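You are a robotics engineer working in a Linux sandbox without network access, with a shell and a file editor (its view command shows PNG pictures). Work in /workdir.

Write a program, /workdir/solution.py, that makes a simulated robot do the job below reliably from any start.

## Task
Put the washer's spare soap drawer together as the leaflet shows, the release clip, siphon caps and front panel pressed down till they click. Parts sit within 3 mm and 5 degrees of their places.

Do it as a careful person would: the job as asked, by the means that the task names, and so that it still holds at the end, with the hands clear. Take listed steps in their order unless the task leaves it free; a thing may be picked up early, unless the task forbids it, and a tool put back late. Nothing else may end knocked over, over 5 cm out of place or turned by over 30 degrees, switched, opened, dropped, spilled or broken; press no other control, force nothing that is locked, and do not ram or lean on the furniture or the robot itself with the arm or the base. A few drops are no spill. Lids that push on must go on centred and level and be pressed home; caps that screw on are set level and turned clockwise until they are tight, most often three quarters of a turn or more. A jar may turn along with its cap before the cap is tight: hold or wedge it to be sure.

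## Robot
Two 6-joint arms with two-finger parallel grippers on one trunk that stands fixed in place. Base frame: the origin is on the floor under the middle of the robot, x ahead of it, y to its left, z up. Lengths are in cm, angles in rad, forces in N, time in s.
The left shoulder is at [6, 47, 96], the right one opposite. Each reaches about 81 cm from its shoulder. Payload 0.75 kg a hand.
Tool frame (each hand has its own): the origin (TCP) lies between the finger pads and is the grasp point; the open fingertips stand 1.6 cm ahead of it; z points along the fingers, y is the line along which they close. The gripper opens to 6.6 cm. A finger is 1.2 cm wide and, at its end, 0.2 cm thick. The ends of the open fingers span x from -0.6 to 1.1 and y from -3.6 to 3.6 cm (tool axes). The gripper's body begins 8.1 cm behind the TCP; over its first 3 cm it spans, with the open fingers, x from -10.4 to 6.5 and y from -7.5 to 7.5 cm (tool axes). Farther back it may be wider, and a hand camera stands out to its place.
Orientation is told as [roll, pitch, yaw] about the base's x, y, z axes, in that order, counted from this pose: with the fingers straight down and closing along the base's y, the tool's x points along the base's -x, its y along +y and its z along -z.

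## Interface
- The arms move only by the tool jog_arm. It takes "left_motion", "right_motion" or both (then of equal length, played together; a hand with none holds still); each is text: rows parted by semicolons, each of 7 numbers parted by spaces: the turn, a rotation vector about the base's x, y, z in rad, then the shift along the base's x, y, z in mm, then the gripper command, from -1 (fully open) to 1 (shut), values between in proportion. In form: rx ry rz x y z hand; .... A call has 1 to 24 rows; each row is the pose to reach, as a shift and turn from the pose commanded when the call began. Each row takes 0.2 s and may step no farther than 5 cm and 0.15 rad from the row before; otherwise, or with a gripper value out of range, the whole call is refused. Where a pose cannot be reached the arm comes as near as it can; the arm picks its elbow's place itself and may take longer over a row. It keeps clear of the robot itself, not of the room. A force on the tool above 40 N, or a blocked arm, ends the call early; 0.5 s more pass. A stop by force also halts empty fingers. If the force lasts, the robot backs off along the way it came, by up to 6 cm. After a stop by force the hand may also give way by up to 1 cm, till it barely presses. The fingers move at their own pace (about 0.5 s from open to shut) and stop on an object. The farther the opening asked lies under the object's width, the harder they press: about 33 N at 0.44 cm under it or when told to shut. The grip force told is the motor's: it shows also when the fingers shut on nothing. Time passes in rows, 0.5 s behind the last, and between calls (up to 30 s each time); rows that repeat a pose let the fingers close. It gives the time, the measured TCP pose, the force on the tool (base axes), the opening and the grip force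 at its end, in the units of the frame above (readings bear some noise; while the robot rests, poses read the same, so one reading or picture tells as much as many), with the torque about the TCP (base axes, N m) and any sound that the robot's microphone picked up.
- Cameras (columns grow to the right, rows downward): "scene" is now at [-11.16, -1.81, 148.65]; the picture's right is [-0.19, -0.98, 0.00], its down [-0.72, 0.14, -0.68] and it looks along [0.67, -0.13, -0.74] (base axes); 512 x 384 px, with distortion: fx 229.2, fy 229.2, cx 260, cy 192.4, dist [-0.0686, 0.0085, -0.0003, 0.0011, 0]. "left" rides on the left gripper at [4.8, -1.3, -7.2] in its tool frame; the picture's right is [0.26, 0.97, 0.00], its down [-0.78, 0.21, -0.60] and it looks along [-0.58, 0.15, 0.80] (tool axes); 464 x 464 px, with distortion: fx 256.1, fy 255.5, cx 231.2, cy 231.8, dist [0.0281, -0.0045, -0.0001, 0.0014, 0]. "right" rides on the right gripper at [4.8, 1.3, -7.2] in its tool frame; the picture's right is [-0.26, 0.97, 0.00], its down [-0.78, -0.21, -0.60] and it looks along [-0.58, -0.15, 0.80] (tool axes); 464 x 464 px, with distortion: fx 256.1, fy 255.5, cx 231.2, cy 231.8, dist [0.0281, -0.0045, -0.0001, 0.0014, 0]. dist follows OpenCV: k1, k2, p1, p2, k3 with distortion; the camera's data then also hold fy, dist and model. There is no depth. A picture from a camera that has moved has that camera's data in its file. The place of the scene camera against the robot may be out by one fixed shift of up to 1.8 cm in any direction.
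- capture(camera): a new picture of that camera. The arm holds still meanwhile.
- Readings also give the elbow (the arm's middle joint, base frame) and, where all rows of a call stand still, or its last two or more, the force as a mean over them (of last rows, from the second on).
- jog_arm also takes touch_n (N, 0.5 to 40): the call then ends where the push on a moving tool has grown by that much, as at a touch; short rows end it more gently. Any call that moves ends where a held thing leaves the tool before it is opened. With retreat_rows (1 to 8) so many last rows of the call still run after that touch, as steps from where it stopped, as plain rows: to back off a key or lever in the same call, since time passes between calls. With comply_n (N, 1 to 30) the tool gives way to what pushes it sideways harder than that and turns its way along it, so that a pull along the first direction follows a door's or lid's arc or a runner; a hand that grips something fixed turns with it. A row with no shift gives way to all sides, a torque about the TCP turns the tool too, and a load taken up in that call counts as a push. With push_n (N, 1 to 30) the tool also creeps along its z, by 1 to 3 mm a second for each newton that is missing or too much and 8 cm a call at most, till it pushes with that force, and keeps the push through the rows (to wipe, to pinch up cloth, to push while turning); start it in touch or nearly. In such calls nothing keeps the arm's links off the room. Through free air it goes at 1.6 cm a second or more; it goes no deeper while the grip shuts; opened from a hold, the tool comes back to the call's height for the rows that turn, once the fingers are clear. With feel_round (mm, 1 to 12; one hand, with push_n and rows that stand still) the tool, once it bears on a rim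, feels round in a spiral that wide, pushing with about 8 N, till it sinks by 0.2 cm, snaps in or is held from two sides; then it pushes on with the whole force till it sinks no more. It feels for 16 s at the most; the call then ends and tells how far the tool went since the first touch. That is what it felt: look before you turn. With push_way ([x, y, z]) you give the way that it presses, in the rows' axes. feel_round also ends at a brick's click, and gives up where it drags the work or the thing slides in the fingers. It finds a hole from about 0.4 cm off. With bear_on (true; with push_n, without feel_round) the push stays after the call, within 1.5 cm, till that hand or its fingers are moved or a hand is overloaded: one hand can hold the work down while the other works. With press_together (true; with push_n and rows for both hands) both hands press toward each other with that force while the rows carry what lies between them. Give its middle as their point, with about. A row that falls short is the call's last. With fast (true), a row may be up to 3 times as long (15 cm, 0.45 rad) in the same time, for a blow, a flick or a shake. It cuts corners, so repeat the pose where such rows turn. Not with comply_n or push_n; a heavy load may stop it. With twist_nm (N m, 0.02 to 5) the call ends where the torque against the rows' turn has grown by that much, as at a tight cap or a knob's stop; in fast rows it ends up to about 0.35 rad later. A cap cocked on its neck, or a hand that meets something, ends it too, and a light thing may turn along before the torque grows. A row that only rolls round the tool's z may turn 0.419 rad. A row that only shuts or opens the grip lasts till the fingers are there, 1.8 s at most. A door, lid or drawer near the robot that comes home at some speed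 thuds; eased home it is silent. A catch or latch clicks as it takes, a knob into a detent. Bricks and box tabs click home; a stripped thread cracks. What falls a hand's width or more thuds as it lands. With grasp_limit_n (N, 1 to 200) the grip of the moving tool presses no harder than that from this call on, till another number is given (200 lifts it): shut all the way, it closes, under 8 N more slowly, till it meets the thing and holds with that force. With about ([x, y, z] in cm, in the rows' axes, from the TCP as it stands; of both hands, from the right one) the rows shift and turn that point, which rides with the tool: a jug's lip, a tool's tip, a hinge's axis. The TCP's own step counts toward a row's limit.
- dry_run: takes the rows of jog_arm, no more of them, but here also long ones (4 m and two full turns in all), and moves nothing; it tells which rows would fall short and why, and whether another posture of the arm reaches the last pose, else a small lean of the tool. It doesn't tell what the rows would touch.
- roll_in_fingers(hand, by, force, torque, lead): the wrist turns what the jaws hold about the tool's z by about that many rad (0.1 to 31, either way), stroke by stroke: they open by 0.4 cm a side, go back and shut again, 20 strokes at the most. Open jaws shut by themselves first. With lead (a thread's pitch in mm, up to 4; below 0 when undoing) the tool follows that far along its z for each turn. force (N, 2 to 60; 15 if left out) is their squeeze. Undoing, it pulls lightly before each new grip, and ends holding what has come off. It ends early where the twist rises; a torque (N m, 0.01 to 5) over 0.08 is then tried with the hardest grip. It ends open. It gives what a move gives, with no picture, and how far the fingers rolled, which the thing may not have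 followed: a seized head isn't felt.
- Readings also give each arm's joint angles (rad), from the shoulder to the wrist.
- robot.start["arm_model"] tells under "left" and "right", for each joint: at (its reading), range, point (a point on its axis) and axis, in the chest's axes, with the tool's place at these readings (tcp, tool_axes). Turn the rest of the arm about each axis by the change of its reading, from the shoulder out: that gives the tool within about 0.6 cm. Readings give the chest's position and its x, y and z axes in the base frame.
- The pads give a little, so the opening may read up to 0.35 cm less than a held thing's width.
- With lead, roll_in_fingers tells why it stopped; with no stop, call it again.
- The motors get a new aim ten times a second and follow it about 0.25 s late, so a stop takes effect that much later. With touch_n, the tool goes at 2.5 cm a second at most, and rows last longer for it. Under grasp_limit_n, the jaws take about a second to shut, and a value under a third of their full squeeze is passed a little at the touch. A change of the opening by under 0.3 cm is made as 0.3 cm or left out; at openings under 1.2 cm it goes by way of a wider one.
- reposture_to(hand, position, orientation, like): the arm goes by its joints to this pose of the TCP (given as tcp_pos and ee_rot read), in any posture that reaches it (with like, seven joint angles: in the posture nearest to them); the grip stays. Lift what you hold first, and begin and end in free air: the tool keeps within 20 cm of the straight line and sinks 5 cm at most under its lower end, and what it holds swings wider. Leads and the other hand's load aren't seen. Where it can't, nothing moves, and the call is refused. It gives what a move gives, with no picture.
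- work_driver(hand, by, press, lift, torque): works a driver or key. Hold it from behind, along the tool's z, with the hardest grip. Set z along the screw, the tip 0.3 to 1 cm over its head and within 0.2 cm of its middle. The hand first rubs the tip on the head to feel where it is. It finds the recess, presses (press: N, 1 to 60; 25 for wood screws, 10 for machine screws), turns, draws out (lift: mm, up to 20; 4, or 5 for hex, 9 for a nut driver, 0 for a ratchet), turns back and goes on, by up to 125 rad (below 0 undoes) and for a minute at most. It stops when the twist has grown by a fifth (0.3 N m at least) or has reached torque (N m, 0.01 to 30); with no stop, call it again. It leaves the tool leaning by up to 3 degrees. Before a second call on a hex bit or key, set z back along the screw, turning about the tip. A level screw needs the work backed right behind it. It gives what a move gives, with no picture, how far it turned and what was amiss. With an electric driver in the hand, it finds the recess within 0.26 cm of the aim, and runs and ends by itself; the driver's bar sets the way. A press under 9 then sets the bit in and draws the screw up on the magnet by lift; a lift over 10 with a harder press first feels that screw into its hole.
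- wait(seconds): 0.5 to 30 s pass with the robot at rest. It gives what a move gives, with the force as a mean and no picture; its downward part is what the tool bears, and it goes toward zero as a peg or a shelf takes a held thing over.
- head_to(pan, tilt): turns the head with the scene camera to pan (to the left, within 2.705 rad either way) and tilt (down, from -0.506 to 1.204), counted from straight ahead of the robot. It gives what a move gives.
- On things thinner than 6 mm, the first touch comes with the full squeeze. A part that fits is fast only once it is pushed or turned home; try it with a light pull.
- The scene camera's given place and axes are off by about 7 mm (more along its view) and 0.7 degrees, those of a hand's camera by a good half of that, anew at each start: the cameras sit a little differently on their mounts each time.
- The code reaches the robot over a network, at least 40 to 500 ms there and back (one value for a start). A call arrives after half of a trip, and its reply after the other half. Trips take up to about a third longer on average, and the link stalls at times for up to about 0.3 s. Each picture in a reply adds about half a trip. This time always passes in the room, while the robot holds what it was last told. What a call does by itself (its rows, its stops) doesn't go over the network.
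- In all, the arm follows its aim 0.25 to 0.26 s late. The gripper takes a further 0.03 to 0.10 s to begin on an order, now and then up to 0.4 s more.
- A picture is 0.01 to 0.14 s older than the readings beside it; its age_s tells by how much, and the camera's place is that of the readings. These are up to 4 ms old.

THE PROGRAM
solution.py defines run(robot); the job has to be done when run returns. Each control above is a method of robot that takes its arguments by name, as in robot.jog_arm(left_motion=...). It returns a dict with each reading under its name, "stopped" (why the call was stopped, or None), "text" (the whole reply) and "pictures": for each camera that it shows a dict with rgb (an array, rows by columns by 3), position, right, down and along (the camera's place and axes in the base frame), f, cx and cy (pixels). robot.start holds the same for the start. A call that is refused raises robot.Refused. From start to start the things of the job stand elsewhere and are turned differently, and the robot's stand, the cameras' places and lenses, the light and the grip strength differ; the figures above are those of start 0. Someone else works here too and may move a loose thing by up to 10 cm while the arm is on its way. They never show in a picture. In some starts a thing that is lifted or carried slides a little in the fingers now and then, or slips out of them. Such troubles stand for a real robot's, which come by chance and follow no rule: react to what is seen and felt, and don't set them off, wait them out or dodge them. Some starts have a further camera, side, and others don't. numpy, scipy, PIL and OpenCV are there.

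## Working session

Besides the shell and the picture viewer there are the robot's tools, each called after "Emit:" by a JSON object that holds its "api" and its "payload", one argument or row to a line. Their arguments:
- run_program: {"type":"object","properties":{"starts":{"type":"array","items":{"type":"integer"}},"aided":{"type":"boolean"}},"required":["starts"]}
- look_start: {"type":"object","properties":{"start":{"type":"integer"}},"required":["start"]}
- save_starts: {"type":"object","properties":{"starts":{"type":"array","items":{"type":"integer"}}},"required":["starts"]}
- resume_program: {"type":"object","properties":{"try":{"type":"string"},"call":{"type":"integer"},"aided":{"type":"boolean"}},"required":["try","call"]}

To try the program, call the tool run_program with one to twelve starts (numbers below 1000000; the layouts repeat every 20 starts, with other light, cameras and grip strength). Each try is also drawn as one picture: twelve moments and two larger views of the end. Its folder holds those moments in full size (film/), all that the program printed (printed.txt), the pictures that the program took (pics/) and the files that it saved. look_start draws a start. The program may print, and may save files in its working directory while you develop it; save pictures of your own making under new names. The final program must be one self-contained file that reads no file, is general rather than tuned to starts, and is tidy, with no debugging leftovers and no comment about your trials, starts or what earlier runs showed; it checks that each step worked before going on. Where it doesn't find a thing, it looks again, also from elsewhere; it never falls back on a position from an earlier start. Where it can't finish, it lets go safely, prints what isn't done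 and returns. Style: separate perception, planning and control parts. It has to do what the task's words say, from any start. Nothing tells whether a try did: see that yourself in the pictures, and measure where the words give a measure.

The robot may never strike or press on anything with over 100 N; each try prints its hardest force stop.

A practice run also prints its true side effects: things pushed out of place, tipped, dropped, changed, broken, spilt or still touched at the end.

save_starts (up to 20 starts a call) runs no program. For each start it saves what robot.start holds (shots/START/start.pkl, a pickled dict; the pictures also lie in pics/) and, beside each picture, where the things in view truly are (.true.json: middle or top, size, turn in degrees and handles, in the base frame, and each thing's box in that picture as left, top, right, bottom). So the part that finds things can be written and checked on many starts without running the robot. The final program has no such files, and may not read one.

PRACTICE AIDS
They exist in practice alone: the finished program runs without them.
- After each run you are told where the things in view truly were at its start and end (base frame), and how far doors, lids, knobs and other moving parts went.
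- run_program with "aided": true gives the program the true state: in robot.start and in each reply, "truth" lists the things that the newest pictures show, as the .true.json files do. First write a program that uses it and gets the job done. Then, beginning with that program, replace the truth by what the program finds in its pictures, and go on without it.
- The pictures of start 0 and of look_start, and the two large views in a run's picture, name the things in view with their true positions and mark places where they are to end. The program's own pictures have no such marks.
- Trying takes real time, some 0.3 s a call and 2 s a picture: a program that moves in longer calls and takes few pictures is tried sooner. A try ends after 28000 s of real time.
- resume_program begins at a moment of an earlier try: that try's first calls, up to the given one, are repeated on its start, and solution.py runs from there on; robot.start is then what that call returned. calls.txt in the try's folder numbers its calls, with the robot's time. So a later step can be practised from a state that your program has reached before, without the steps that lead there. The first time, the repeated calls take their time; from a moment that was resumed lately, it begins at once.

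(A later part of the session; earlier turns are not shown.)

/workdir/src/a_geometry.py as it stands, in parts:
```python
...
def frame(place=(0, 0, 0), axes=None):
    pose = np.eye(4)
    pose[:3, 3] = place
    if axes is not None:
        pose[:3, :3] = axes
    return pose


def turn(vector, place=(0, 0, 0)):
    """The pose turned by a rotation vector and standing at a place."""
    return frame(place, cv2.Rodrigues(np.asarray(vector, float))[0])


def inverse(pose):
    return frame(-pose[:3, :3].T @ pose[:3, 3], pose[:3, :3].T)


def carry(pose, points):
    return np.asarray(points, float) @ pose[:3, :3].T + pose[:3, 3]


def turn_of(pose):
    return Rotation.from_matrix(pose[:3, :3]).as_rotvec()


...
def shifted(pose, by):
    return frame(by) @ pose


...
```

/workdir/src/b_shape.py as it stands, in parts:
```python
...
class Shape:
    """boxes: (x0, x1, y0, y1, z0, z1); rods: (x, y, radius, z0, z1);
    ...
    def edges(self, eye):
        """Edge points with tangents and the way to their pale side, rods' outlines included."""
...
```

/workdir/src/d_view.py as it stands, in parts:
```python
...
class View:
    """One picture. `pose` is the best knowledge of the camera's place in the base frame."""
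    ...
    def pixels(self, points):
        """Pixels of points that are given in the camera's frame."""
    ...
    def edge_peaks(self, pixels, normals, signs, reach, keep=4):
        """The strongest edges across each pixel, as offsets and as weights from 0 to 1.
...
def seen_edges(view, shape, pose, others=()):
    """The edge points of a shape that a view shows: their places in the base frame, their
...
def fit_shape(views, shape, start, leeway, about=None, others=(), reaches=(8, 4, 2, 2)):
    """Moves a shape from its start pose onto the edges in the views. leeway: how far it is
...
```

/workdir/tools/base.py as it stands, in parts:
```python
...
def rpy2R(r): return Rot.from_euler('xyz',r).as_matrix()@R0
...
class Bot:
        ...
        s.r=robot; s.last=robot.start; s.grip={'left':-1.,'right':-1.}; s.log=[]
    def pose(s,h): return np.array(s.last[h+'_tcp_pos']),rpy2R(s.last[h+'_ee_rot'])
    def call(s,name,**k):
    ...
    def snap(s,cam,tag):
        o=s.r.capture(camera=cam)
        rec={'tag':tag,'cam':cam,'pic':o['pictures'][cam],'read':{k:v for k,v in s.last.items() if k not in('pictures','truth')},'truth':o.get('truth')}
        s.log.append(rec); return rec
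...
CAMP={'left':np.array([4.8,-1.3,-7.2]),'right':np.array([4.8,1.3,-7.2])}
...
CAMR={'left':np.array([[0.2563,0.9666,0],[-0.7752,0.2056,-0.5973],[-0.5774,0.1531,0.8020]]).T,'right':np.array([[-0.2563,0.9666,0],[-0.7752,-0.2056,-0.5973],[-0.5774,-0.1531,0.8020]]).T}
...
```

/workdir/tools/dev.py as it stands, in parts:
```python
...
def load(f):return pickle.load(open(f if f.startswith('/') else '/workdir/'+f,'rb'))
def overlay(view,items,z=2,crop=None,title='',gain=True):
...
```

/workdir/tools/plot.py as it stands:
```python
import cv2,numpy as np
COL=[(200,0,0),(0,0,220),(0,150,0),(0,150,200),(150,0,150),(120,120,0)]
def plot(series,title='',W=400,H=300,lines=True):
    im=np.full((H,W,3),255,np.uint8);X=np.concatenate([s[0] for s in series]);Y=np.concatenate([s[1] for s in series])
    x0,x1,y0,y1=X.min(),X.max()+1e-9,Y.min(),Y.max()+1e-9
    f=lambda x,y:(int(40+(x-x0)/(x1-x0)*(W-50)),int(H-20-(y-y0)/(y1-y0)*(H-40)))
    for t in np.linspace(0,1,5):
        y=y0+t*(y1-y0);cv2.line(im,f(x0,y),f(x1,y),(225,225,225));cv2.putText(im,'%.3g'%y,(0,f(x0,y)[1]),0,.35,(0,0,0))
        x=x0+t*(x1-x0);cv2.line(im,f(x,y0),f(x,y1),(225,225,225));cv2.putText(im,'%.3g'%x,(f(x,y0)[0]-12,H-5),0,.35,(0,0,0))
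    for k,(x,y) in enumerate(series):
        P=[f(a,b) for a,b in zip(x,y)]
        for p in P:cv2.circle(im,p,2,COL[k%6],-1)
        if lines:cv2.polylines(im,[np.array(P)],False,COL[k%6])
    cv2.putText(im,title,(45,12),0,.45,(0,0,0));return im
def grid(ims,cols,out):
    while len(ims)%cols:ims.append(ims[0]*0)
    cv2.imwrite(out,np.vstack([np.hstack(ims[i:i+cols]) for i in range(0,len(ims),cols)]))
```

```bash
cd /workdir; cat > src/e_hand.py <<'E'
# ======================================================================================
# Perception: the fingers in the hand's own picture
# ======================================================================================

# Straight edges of the finger on the tool's +y side, y counted from its tip's inner edge.
FINGER_EDGES = np.array([
    [(-0.221, 0.01, 1.748), (0.790, 0.01, 1.748)], [(-0.221, 0.01, 1.748), (-2.601, 0.649, -5)],
    [(0.790, 0.01, 1.748), (1.669, 0.533, -3)], [(0.753, 0.252, 1.748), (1.740, 2.209, -3)],
    [(0.163, 0.18, -0.055), (-1.579, 0.649, -5)], [(0.163, 0.18, -0.055), (0.753, 0.46, -3)]])
# Cross-sections of that finger: z, then its spans in x and in y.
FINGER_SECTIONS = np.array([(1.75, -0.22, 0.79, 0.0, 0.26), (-3.0, -1.9, 1.75, 0.45, 2.25),
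                            (-4.2, -2.4, 2.3, 0.55, 2.9), (-6.0, -3.0, 3.3, 0.7, 3.6)])


def finger_corners(opening, side):
    """Corners of a finger's cross-sections in the tool frame."""
    return np.array([[(x, side * (y + opening / 2), z) for x in (x0, x1) for y in (y0, y1)]
                     for z, x0, x1, y0, y1 in FINGER_SECTIONS])


def finger_mask(view, mount, opening):
    mask = np.zeros((view.height, view.width), np.uint8)
    for side in (-1, 1):
        corners = finger_corners(opening, side)
        for near, far in zip(corners, corners[1:]):
            points = np.concatenate([near + share * (far - near) for share in np.linspace(0, 1, 6)])
            outline = cv2.convexHull(np.round(view.pixels(carry(inverse(mount), points))).astype(np.int32))
            cv2.fillConvexPoly(mask, outline, 1)
    return cv2.dilate(mask, cv2.getStructuringElement(cv2.MORPH_ELLIPSE, (9, 9))) > 0


def find_mount(pictures, opening, nominal):
    """The camera's true pose in the tool frame, from where the open fingers appear."""
    fingers = Shape(lines=[(edge + opening / 2 * Y) * (1, side, 1) for side in (-1, 1) for edge in FINGER_EDGES],
                    step=0.1)
    views = [View(picture) for picture in pictures]
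    for view in views:
        view.pose = nominal
    leeway = [0.005] * 3 + [0.3] * 3
    sideways = (-0.8, -0.4, 0, 0.4, 0.8)
    tries = [fit_shape(views[:1], fingers, frame(nominal[:3, :3] @ off), leeway, nominal, reaches=(10, 6, 3, 2))
             for off in itertools.product(sideways, sideways, (-0.7, 0, 0.7))]
    best = max(tries, key=lambda fit: fit.count)
    best = fit_shape(views, fingers, best.pose, leeway, nominal, reaches=(3, 2, 2))
    return Fit(inverse(best.pose) @ nominal, best.share, best.count)


E
cat > /tmp/models.py <<'E'
PAR=dict(
body=dict(X=8.5,yf=-9.55,yfi=-9.25,H=4.8,h=3.6,yr=10.35,w1=-8.2,w2a=-1.1,w2b=-.8,w3a=3.55,w3b=3.85,w4=8.2,fl=.3,cb0=-.15,cb1=.15,cg0=-2.6,cg1=-2.3,hc=3.6,
  px=1.35,py=6.65,pw=1.1,pl=1.3,ph=2.4,sw=.3,sl=.75,sh=3.1,r0=3.6,r1=3.9,r2=5.7,r3=6.0,rw=.4,rh=3.6,lip=1.2,lipy=10.05,tx=5.5,tw=.55,ty=-10.35,tyi=-10.1,tz=4.2,tz0=0.0,nw=.2,nz=4.2,bx=1.35,by=-2.35,gx=6.05,gy=-4.75,dr=.45,
  la=-8.85,lb=-8.45,lc=-1.0,ld=-.6,le=-3.4,lf=-3.0,lh=.6,mx=-4.65,my0=-5.6,my1=-4.0,m1=.15,m2=.45),
gate=dict(X=3.45,xi=3.15,Y=.8,t=.15,h=4.0,kx=1.5,ky=.7,H=5.6,k0=4.0),
soft=dict(X=2.15,Y=4.5,H=3.8,xi=1.85,yi=4.2,ty=2.3,tr=.4,th=3.0,bore=.22),
bleach=dict(X=2.15,Y=3.3,H=3.8,xi=1.85,yi=3.0,ty=1.1,tr=.4,th=3.0,bore=.22),
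cap=dict(r=.9,H=4.8,cr=1.1,c0=2.1,c1=2.3,bore=.45),
clip=dict(X=1.2,Y=1.6,H=2.2),
panel=dict(X=9.5,y0=-.8,y1=.4,H=7.2,tx=5.5,ci=.3,co=.9,cy=1.2,cyi=.9,cw=.6,cz=4.6,cz0=0.,hx=5.,hz0=3.,hz1=4.))
def spec(n,p):
    globals().update(p)
    if n=='body':
        B=[(-X,X,yf,yfi,0,H),(-X,X,yfi,yr,0,fl),(-X,w1,yfi,yr,0,h),(w2a,w2b,yfi,yr,0,h),(w3a,w3b,yfi,yr,0,h),(w4,X,yfi,yr,0,h),(w2b,w3a,cb0,cb1,0,hc),(w3b,w4,cg0,cg1,0,hc),
         (px-pw,px+pw,py-pl,py+pl,0,ph),(px-sw,px+sw,py-sl,py+sl,ph,sh),(w1,w2a,lipy,yr,0,lip)]
        B+=[(a,b,c,d,0,rh) for a,b in((w1,w1+rw),(w2a-rw,w2a)) for c,d in((r0,r1),(r2,r3))]
        B+=[b for s in(-1,1) for b in((s*tx-tw,s*tx+tw,ty,tyi,tz0,tz-.5),(s*tx-nw,s*tx+nw,tyi,yf,tz0,nz))]
        B+=[(w2b,w3a,la,lb,0,lh),(w3b,w4,la,lb,0,lh),(w2b,w3a,lc,ld,0,lh),(w3b,w4,le,lf,0,lh)]
        return dict(boxes=B,rings=[(bx,by,dr,fl),(gx,gy,dr,fl)],lines=[((mx+s*m,my0,fl),(mx+s*m,my1,fl)) for s in(-1,1) for m in(m1,m2)]+[((s*tx-tw*.5,y,tz),(s*tx+tw*.5,y,tz)) for s in(-1,1) for y in (ty,)],pale_tops=True)
    if n=='gate':return dict(boxes=[(-xi,xi,-t,t,0,h),(-X,-xi,-Y,Y,0,h),(xi,X,-Y,Y,0,h),(-kx,kx,-ky,ky,k0,H)])
    if n in('soft','bleach'):return dict(boxes=[(-X,X,-Y,Y,0,.3),(-X,-xi,-Y,Y,0,H),(xi,X,-Y,Y,0,H),(-xi,xi,-Y,-yi,0,H),(-xi,xi,yi,Y,0,H)],rods=[(0,ty,tr,.1,th)],rings=[(0,ty,bore,th)])
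    if n=='cap':return dict(rods=[(0,0,r,0,H),(0,0,cr,c0,c1)],rings=[(0,0,bore,0)])
    if n=='clip':return dict(boxes=[(-X,X,-Y,Y,0,H)])
    if n=='panel':return dict(boxes=[(-X,X,y0,y1,0,H)]+[b for s in(-1,1) for e in(-1,1) for b in((s*tx+e*ci,s*tx+e*co,cyi,cy,cz0,cz),(s*tx+e*cw,s*tx+e*co,y1,cyi,cz0,cz))])
E
cat > tools/fitparts.py <<'E'
exec(open('/workdir/tools/dev.py').read())
from base import CAMR,CAMP,rpy2R
ns={};exec(open('/workdir/tools/models.py').read(),ns);spec=ns['spec'];PAR=ns['PAR']
if os.path.exists('/workdir/tools/par.json'):
    for k,v in json.load(open('/workdir/tools/par.json')).items():PAR[k].update({a:b for a,b in v.items() if a in PAR[k]})
M0={h:frame(CAMP[h],Rotation.from_matrix(CAMR[h]).as_matrix()) for h in CAMP}
def mounts(n):
    f=f'/tmp/mount{n}.pkl'
    if not os.path.exists(f):
        st=load(f'shots/{n}/start.pkl');pickle.dump({h:find_mount([st['pictures'][h]],6.6,M0[h]).pose for h in M0},open(f,'wb'))
    return load(f)
def mkview(r,n=0):
    v=View(r['pic']);h=r['cam'];m=mounts(n)[h];v.blocked=finger_mask(v,m,r['read'][h+'_width']);v.tool=frame(r['read'][h+'_tcp_pos'],rpy2R(r['read'][h+'_ee_rot']));v.pose=v.tool@m;v.hand=h;v.read=r['read'];return v
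def truth(n,name,k=0):
    t=[t for f in sorted(glob.glob(f'/workdir/shots/{n}/pics/*.true.json')) for t in json.load(open(f))['things'] if name in t['name']][k]
    return turn(Z*np.radians(t['yaw']),[*t['centre'][:2],74])
def adjust(name,items,free,reach=2,rounds=3,sig=.3):
    "items: [view,pose] lists; fits the free params"
    p=PAR[name];p0=dict(p)
    for it in range(rounds):
        sh=Shape(**spec(name,p));D={}
        for k in free:   # point motion per parameter: nearest point of the nudged shape
            D[k]=Shape(**spec(name,{**p,k:p[k]+.004}))
        rows=[];res=[];grp=[];W=[]
        from scipy.spatial import cKDTree
        for g,item in enumerate(items):
            v,T=item[:2];P,px,nm,sg,rt=seen_edges(v,sh,T);o,w=v.edge_peaks(px,nm,sg,reach);j=np.argmax(w*np.exp(-.5*(o/(.6*reach))**2),1);o=o[np.arange(len(j)),j];w=w[np.arange(len(j)),j]
            Pl=carry(inverse(T),P);rl=rt@T[:3,:3];eye=(inverse(T)@v.pose)[:3,3];J=np.zeros((len(P),len(free)+6*len(items)))
            p1,t1,_=sh.edges(eye);tl=t1[cKDTree(p1).query(Pl)[1]]
            for c,k in enumerate(free):
                p2,t2,_=D[k].edges(eye);d,i=cKDTree(np.c_[p2,np.abs(t2)*.5]).query(np.c_[Pl,np.abs(tl)*.5]);mv=p2[i]-Pl;mv-=tl*(mv*tl).sum(1)[:,None];mv[np.linalg.norm(mv,axis=1)>.009]=0;J[:,c]=(mv*rl).sum(1)/.004
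            J[:,len(free)+6*g:][:,:6]=np.c_[np.cross(Pl,rl),rl];rows.append(J);res.append(o);W.append(w)
        J,r,W=map(np.concatenate,(rows,res,W));pr=np.r_[[1/sig**2]*len(free),([1/.05**2]*3+[1/2.**2]*3)*len(items)];x=np.zeros(J.shape[1]);off=np.zeros(len(x));off[:len(free)]=[p[k]-p0[k] for k in free]
        for _ in range(6):
            w=W/(1+((r-J@x)/.5)**2);H=J.T*w@J+np.diag(pr);x=np.linalg.solve(H,J.T@(w*r)-pr*off)
        for c,k in enumerate(free):p[k]+=x[c]
        for g,item in enumerate(items):d=x[len(free)+6*g:][:6];item[1]=item[1]@turn(d[:3],d[3:])
    sd=np.sqrt(np.diag(np.linalg.inv(H)))
    print(name,'median',round(np.median(np.abs(r-J@x)[W>.3]),3),' '.join(f'{k}={p[k]:.3f}({sd[c]*100:.0f})' for c,k in enumerate(free)))
def savepar():json.dump(PAR,open('/workdir/tools/par.json','w'))
E
cp /tmp/models.py tools/models.py
cat > /tmp/b1.py <<'E'
exec(open('/workdir/tools/fitparts.py').read())
A=load('runs/004_start0/log.pkl');B=load('runs/005_start0/log.pkl')
R=[A[i] for i in(0,1,2,3,4,9,10,11)]+[B[i] for i in(0,1,2,3,4,5,14,15)]
T=truth(0,'body');sh=Shape(**spec('body',PAR['body']));items=[];rng=np.random.default_rng(0)
for r in R:
    v=mkview(r);ab=frame(v.pose[:3,3]);best=None
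    for k in range(40):
        d=rng.normal(size=6)*[.035,.035,.02,.5,.5,.6]
        f=fit_shape([v],sh,ab@turn(d[:3],d[3:])@inverse(ab)@T,[.06]*3+[1]*3,ab,reaches=(16,10,6,3,2))
        if best is None or f.count>best.count:best=f
    E=inverse(ab)@T@inverse(best.pose)@ab;print(v.hand,round(best.share,2),np.degrees(turn_of(E)),E[:3,3]);items.append([v,best.pose])
pickle.dump(items,open('/tmp/bodyitems.pkl','wb'))
grid([overlay(v,[(sh,T)],1,title=str(i)) for i,(v,T) in enumerate(items) if i in(0,1,4,6,8,9,12,14)],4,'/workdir/v/a.png')
E
time python3 /tmp/b1.py
```

```text
left 0.6 [ 3.46 -2.28 -0.72] [-0.59 -0.96 -0.88]
left 0.63 [ 2.71 -2.82 -1.4 ] [-0.21 -0.66 -0.29]
left 0.71 [ 2.51 -2.42 -1.77] [-0.06 -0.49  0.08]
left 0.67 [ 2.64 -2.5  -0.97] [-0.09 -0.52  0.15]
left 0.66 [ 2.41 -2.9  -1.23] [-0.23 -0.97  0.41]
right 0.66 [-0.39  3.24 -1.78] [ 0.71 -0.42  0.45]
right 0.71 [ 0.18  2.12 -3.06] [ 0.33 -0.76 -0.02]
right 0.69 [ 1.09  4.36 -1.15] [ 0.81 -0.72 -0.19]
left 0.6 [ 3.55 -2.45 -1.23] [-0.51 -0.86 -0.73]
left 0.55 [ 1.85 -2.41 -2.49] [-0.83 -0.7  -0.27]
left 0.71 [ 2.16 -2.52 -2.17] [-0.05 -0.56  0.22]
left 0.57 [ 3.66 -1.87 -0.39] [-0.51 -0.91 -0.68]
left 0.63 [ 3.76 -0.72 -2.69] [-1.28 -1.36 -0.36]
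left 0.64 [ 3.02 -2.3  -1.31] [-0.14 -0.57  0.18]
right 0.71 [2.83 3.98 0.1 ] [ 0.98 -0.52  0.29]
right 0.65 [ 0.95  4.21 -0.32] [ 0.83 -0.62  0.41]
real	0m48.556s
user	0m47.982s
sys	0m0.491s
```

View /workdir/v/a.png

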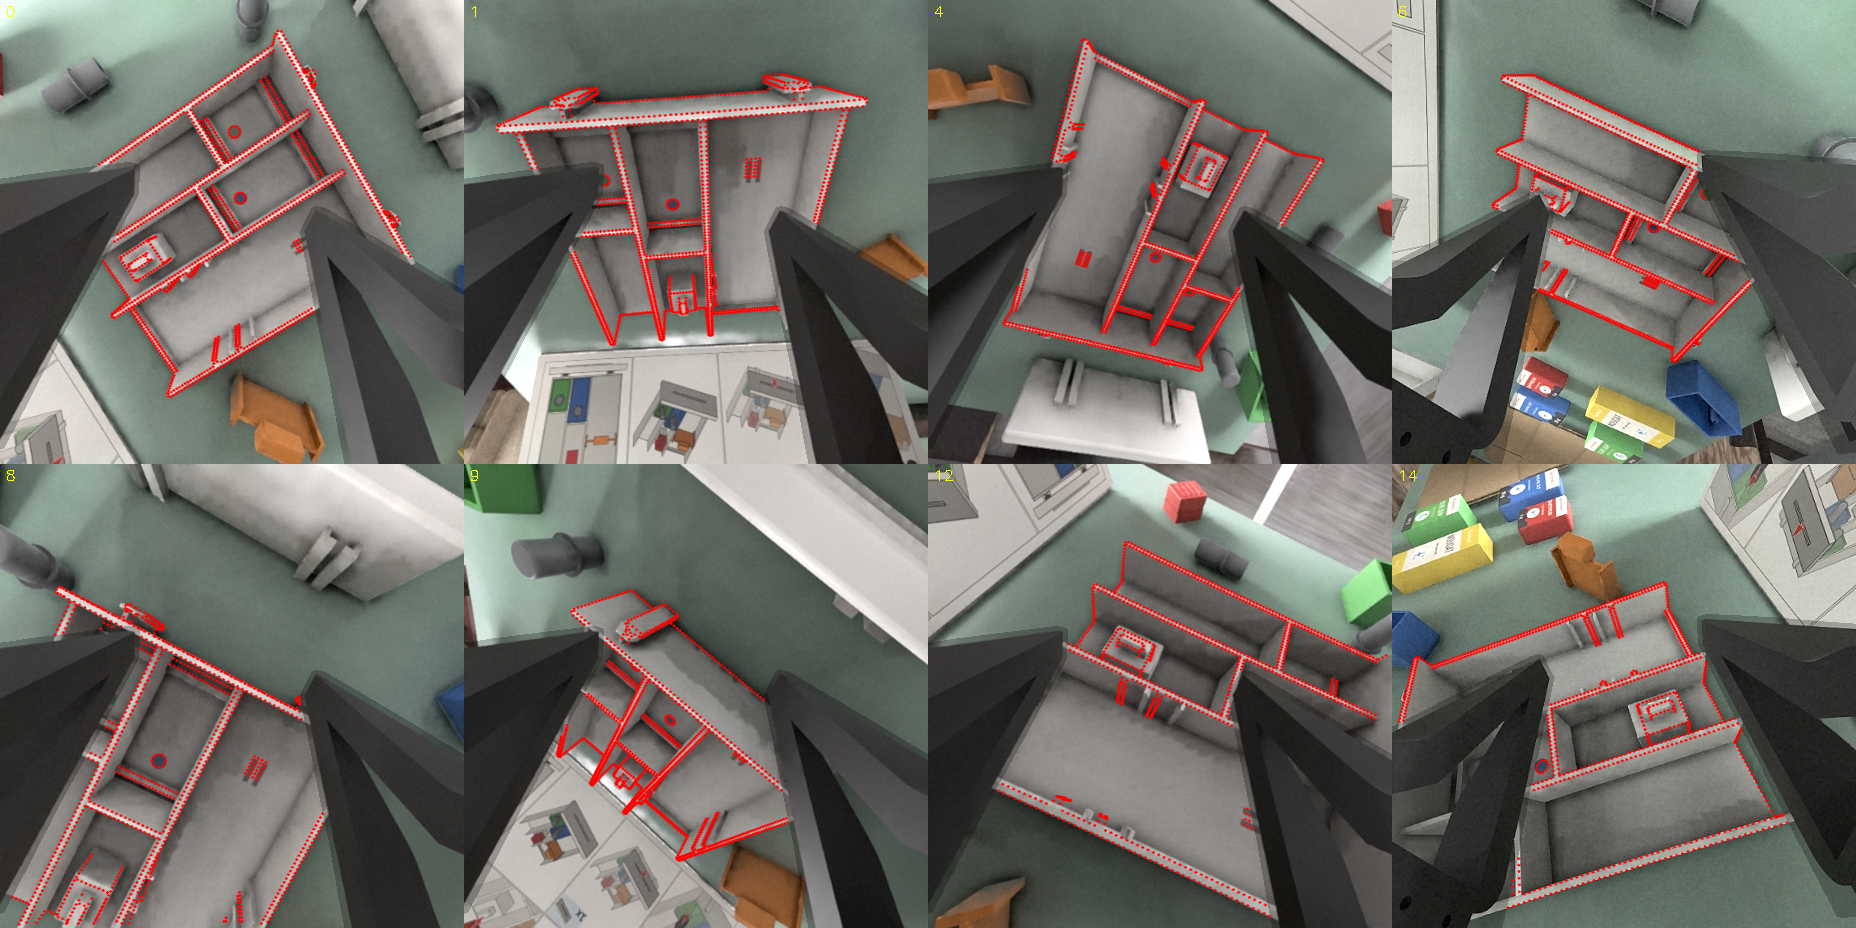

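```bash
cd /workdir
cat > /tmp/b2.py <<'E'
exec(open('/workdir/tools/fitparts.py').read())
items=load('/tmp/bodyitems.pkl');p=PAR['body'];p.update(r0=2.45,r1=2.75,r2=4.55,r3=4.85,pl=1.5,pw=1.15,sl=.85)
fr=[k for k in p if k not in('X','tz0','nz','yr','H')]
adjust('body',items,fr,4,2);adjust('body',items,fr+['yr','H'],2,3);savepar();pickle.dump(items,open('/tmp/bodyitems.pkl','wb'))
sh=Shape(**spec('body',p),step=.3)
def at(i,P,S=90):
    v,T=items[i];return overlay(v,[(sh,T)],4,(S,*v.pixels(carry(inverse(v.pose)@T,[P]))[0]),str(i))
grid([at(i,(.5,5.5,3)) for i in(11,12,13,14,15)]+[at(9,(5.5,-10,3)),at(8,(5.5,-10,4)),at(10,(-5.5,-10,3)),at(1,(-5.5,-10,3)),at(14,(-8,3.6,2))],5,'/workdir/v/a.png')
E
time python3 /tmp/b2.py
```

```text
body median 0.139 yf=-9.580(1) yfi=-9.296(1) h=3.548(1) w1=-8.190(0) w2a=-1.199(0) w2b=-0.897(0) w3a=3.505(0) w3b=3.796(0) w4=8.197(0) fl=0.402(1) cb0=-0.182(1) cb1=0.103(1) cg0=-2.585(1) cg1=-2.288(1) hc=3.593(1) px=1.292(0) py=6.378(1) pw=1.187(0) pl=1.590(1) ph=2.568(1) sw=0.407(1) sl=0.917(1) sh=3.323(2) r0=2.524(1) r1=2.522(1) r2=4.535(1) r3=4.541(1) rw=0.406(1) rh=3.498(3) lip=1.212(2) lipy=10.067(1) tx=5.499(1) tw=0.607(1) ty=-10.293(1) tyi=-9.979(1) tz=4.210(3) nw=0.189(2) bx=1.294(1) by=-2.398(1) gx=5.995(1) gy=-4.800(1) dr=0.481(1) la=-8.411(1) lb=-8.008(1) lc=-1.206(1) ld=-0.788(1) le=-3.602(1) lf=-3.172(1) lh=0.989(1) mx=-4.730(1) my0=-5.600(30) my1=-4.000(30) m1=0.170(1) m2=0.516(1)
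body median 0.129 yf=-9.586(6) yfi=-9.299(6) h=3.474(2) w1=-8.191(0) w2a=-1.200(0) w2b=-0.897(0) w3a=3.505(0) w3b=3.795(0) w4=8.196(0) fl=0.332(2) cb0=-0.182(6) cb1=0.103(6) cg0=-2.585(6) cg1=-2.288(6) hc=3.517(2) px=1.290(0) py=6.376(6) pw=1.187(0) pl=1.589(1) ph=2.498(2) sw=0.414(1) sl=0.917(1) sh=3.245(2) r0=2.529(6) r1=2.529(6) r2=4.537(7) r3=4.550(7) rw=0.411(1) rh=3.429(4) lip=1.144(2) lipy=10.065(6) tx=5.497(1) tw=0.606(1) ty=-10.295(6) tyi=-9.977(6) tz=4.117(3) nw=0.180(2) bx=1.293(1) by=-2.396(6) gx=5.992(1) gy=-4.797(6) dr=0.482(1) la=-8.408(6) lb=-8.007(6) lc=-1.206(6) ld=-0.787(6) le=-3.601(6) lf=-3.172(6) lh=0.913(2) mx=-4.730(1) my0=-5.600(30) my1=-4.000(30) m1=0.170(1) m2=0.516(1) yr=10.349(6) H=4.710(2)
real	0m18.267s
user	0m19.091s
sys	0m0.270s
```

View /workdir/v/a.png

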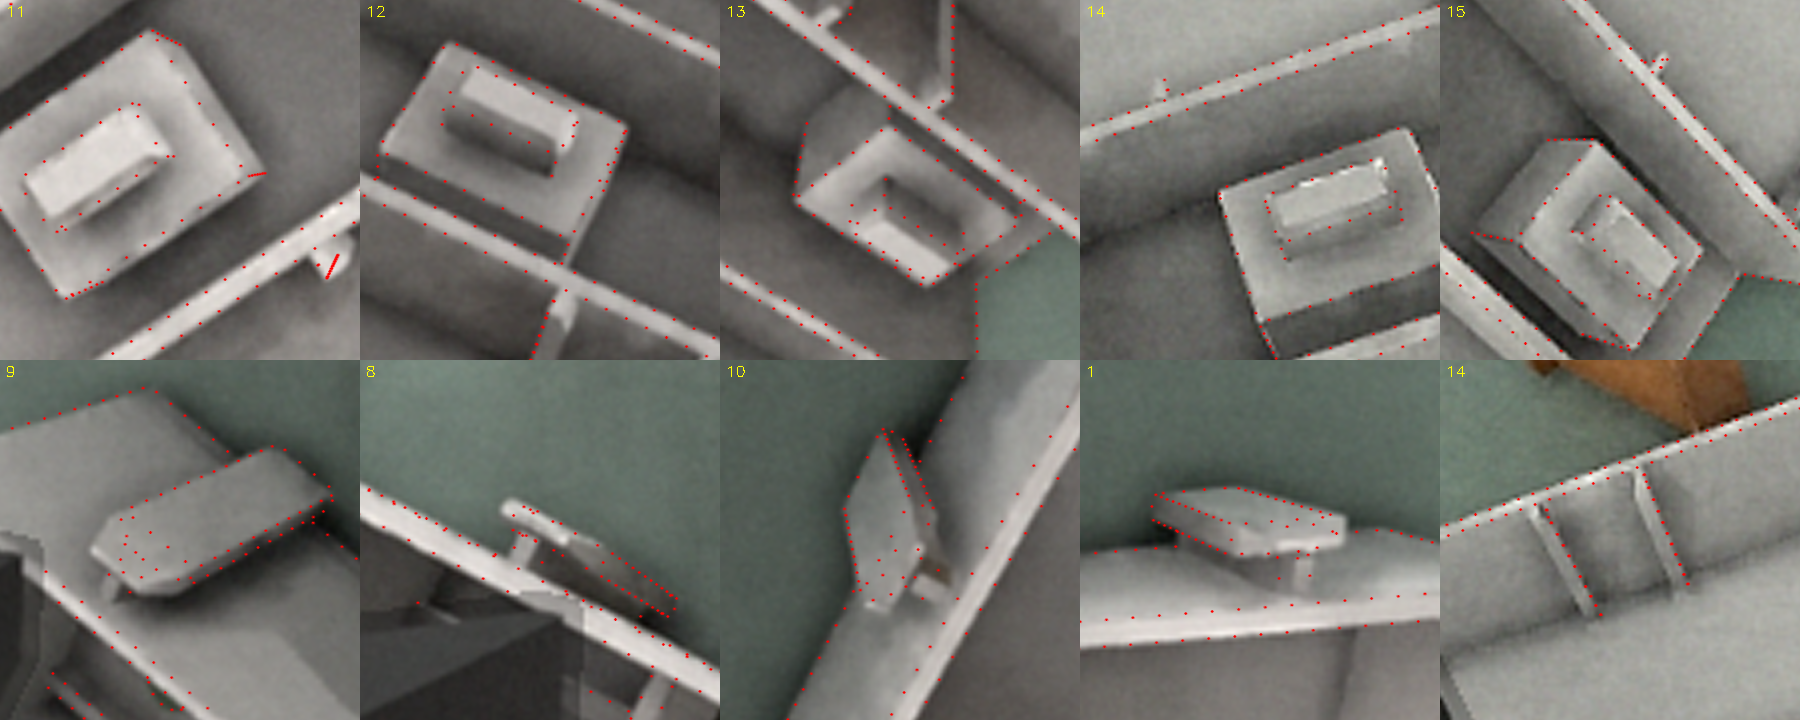

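```bash
cd /workdir; cat > /tmp/b3.py <<'E'
exec(open('/workdir/tools/fitparts.py').read())
A=load('runs/004_start0/log.pkl');B=load('runs/005_start0/log.pkl');rng=np.random.default_rng(0)
E0={'left':np.r_[np.radians([2.8,-2.4,-1.5]),-.3,-.7,-.2],'right':np.r_[np.radians([.5,3.5,-1.2]),.7,-.6,.2]}
jobs=dict(gate=([B[i] for i in(6,7,8,9)]+[A[0],A[2]],truth(0,'gate'),'X'),soft=([B[i] for i in(10,11,12,13)],truth(0,'softener'),'Y'),bleach=([B[i] for i in(16,17,18,19)],truth(0,'bleach'),'Y'),clip=([B[i] for i in(22,24,25,26)],truth(0,'clip'),'Y'),
 panel=([A[i] for i in(4,5,6,7,8)]+[B[0]],truth(0,'panel'),'X'),cap=([B[i] for i in(21,22,23)]+[A[0]],turn(Y*np.pi/2,(50.5,-10,74.9)),'H'))
ALL={};ims=[]
for n,(R,T,fix) in jobs.items():
    sh=Shape(**spec(n,PAR[n]));items=[]
    for r in R:
        v=mkview(r);ab=frame(v.pose[:3,3]);e=E0[v.hand];v.pose=ab@turn(e[:3],e[3:])@inverse(ab)@v.pose;best=None
        for k in range(40):
            f=fit_shape([v],sh,shifted(T,rng.normal(size=3)*.5),[.03]*3+[.7]*3,reaches=(10,6,3,2))
            if best is None or f.count>best.count:best=f
        print(n,round(best.share,2),(best.pose-T)[:3,3],end='; ');items.append([v,best.pose])
    print();fr=[k for k in PAR[n] if k not in(fix,'hx','hz0','hz1')]
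    adjust(n,items,fr,4,2);adjust(n,items,fr,2,3);ALL[n]=items
    sh=Shape(**spec(n,PAR[n]),step=.3)
    ims+=[overlay(v,[(sh,T)],z,(300/z,),n) for v,T in items[:4] for z in [{'panel':1,'soft':1.5,'clip':3,'cap':3}.get(n,2)]]
grid(ims,6,'/workdir/v/a.png');pickle.dump(ALL,open('/tmp/items.pkl','wb'));savepar()
E
time python3 /tmp/b3.py
```

```text
gate 0.64 [ 0.42 -0.22  0.66]; gate 0.56 [0.36 0.45 0.26]; gate 0.76 [-0.07 -0.22 -0.14]; gate 0.53 [-0.14  0.07 -0.44]; gate 0.61 [ 0.42 -0.    0.73]; gate 0.68 [-0.3   0.03 -0.1 ]; 
gate median 0.187 xi=3.124(1) Y=0.777(1) t=0.152(1) h=4.045(5) kx=1.568(1) ky=0.675(1) H=5.432(6) k0=4.128(5)
gate median 0.148 xi=3.124(1) Y=0.782(1) t=0.153(1) h=4.107(5) kx=1.573(1) ky=0.687(1) H=5.441(5) k0=4.220(5)
soft 0.84 [ 0.16 -0.54  0.29]; soft 0.74 [-0.03 -0.12 -0.22]; soft 0.73 [ 0.07  0.04 -0.08]; soft 0.62 [-0.4  -0.17  0.38]; 
soft median 0.154 X=2.163(0) H=3.860(4) xi=1.835(0) yi=4.186(1) ty=2.344(1) tr=0.425(1) th=3.250(5) bore=0.192(1)
soft median 0.146 X=2.162(0) H=3.881(4) xi=1.834(0) yi=4.185(1) ty=2.342(1) tr=0.423(1) th=3.286(4) bore=0.191(1)
bleach 0.86 [-0.19  0.1  -0.35]; bleach 0.85 [-0.19  0.22 -0.36]; bleach 0.67 [-0.23 -0.08 -0.31]; bleach 0.81 [-1.03 -0.14 -0.94]; 
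bleach median 0.064 X=2.141(1) H=3.420(4) xi=1.830(1) yi=2.984(1) ty=1.159(1) tr=0.422(1) th=2.771(5) bore=0.217(1)
bleach median 0.062 X=2.141(1) H=3.396(4) xi=1.830(1) yi=2.984(1) ty=1.159(1) tr=0.422(1) th=2.754(5) bore=0.213(1)
clip 0.76 [ 0.34  0.3  -0.75]; clip 0.73 [ 0.1  -0.59 -0.47]; clip 0.78 [ 0.28  0.   -0.46]; clip 0.82 [ 0.11  0.07 -0.13]; 
clip median 0.151 X=1.161(1) H=2.198(4)
clip median 0.146 X=1.155(1) H=2.207(4)
panel 0.66 [-0.44  0.29 -0.55]; panel 0.69 [ 0.18 -0.36  0.53]; panel 0.96 [ 0.43  0.78 -0.58]; panel 0.56 [ 0.04  0.22 -0.01]; panel 0.63 [-0.39  0.18 -0.54]; panel 0.52 [ 0.17 -0.22  0.34]; 
panel median 0.134 y0=-0.712(15) y1=0.319(15) H=7.257(4) tx=5.530(1) ci=0.227(1) co=0.971(1) cy=1.143(15) cyi=0.947(15) cw=0.685(3) cz=4.594(5) cz0=0.192(6)
panel median 0.127 y0=-0.697(15) y1=0.330(15) H=7.280(4) tx=5.541(1) ci=0.227(0) co=0.972(1) cy=1.125(15) cyi=0.939(15) cw=0.690(4) cz=4.562(5) cz0=0.154(6)
cap 0.59 [ 0.02 -0.01 -0.81]; cap 0.65 [ 0.01  0.01 -0.31]; cap 0.54 [-0.06 -0.36  0.61]; cap 0.54 [ 0.35 -0.46 -0.04]; 
cap median 0.153 r=0.916(1) cr=1.149(2) c0=2.039(2) c1=2.204(2) bore=0.572(3)
cap median 0.141 r=0.916(1) cr=1.151(2) c0=2.036(2) c1=2.199(2) bore=0.579(3)
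real	0m13.148s
user	0m14.089s
sys	0m0.665s
```

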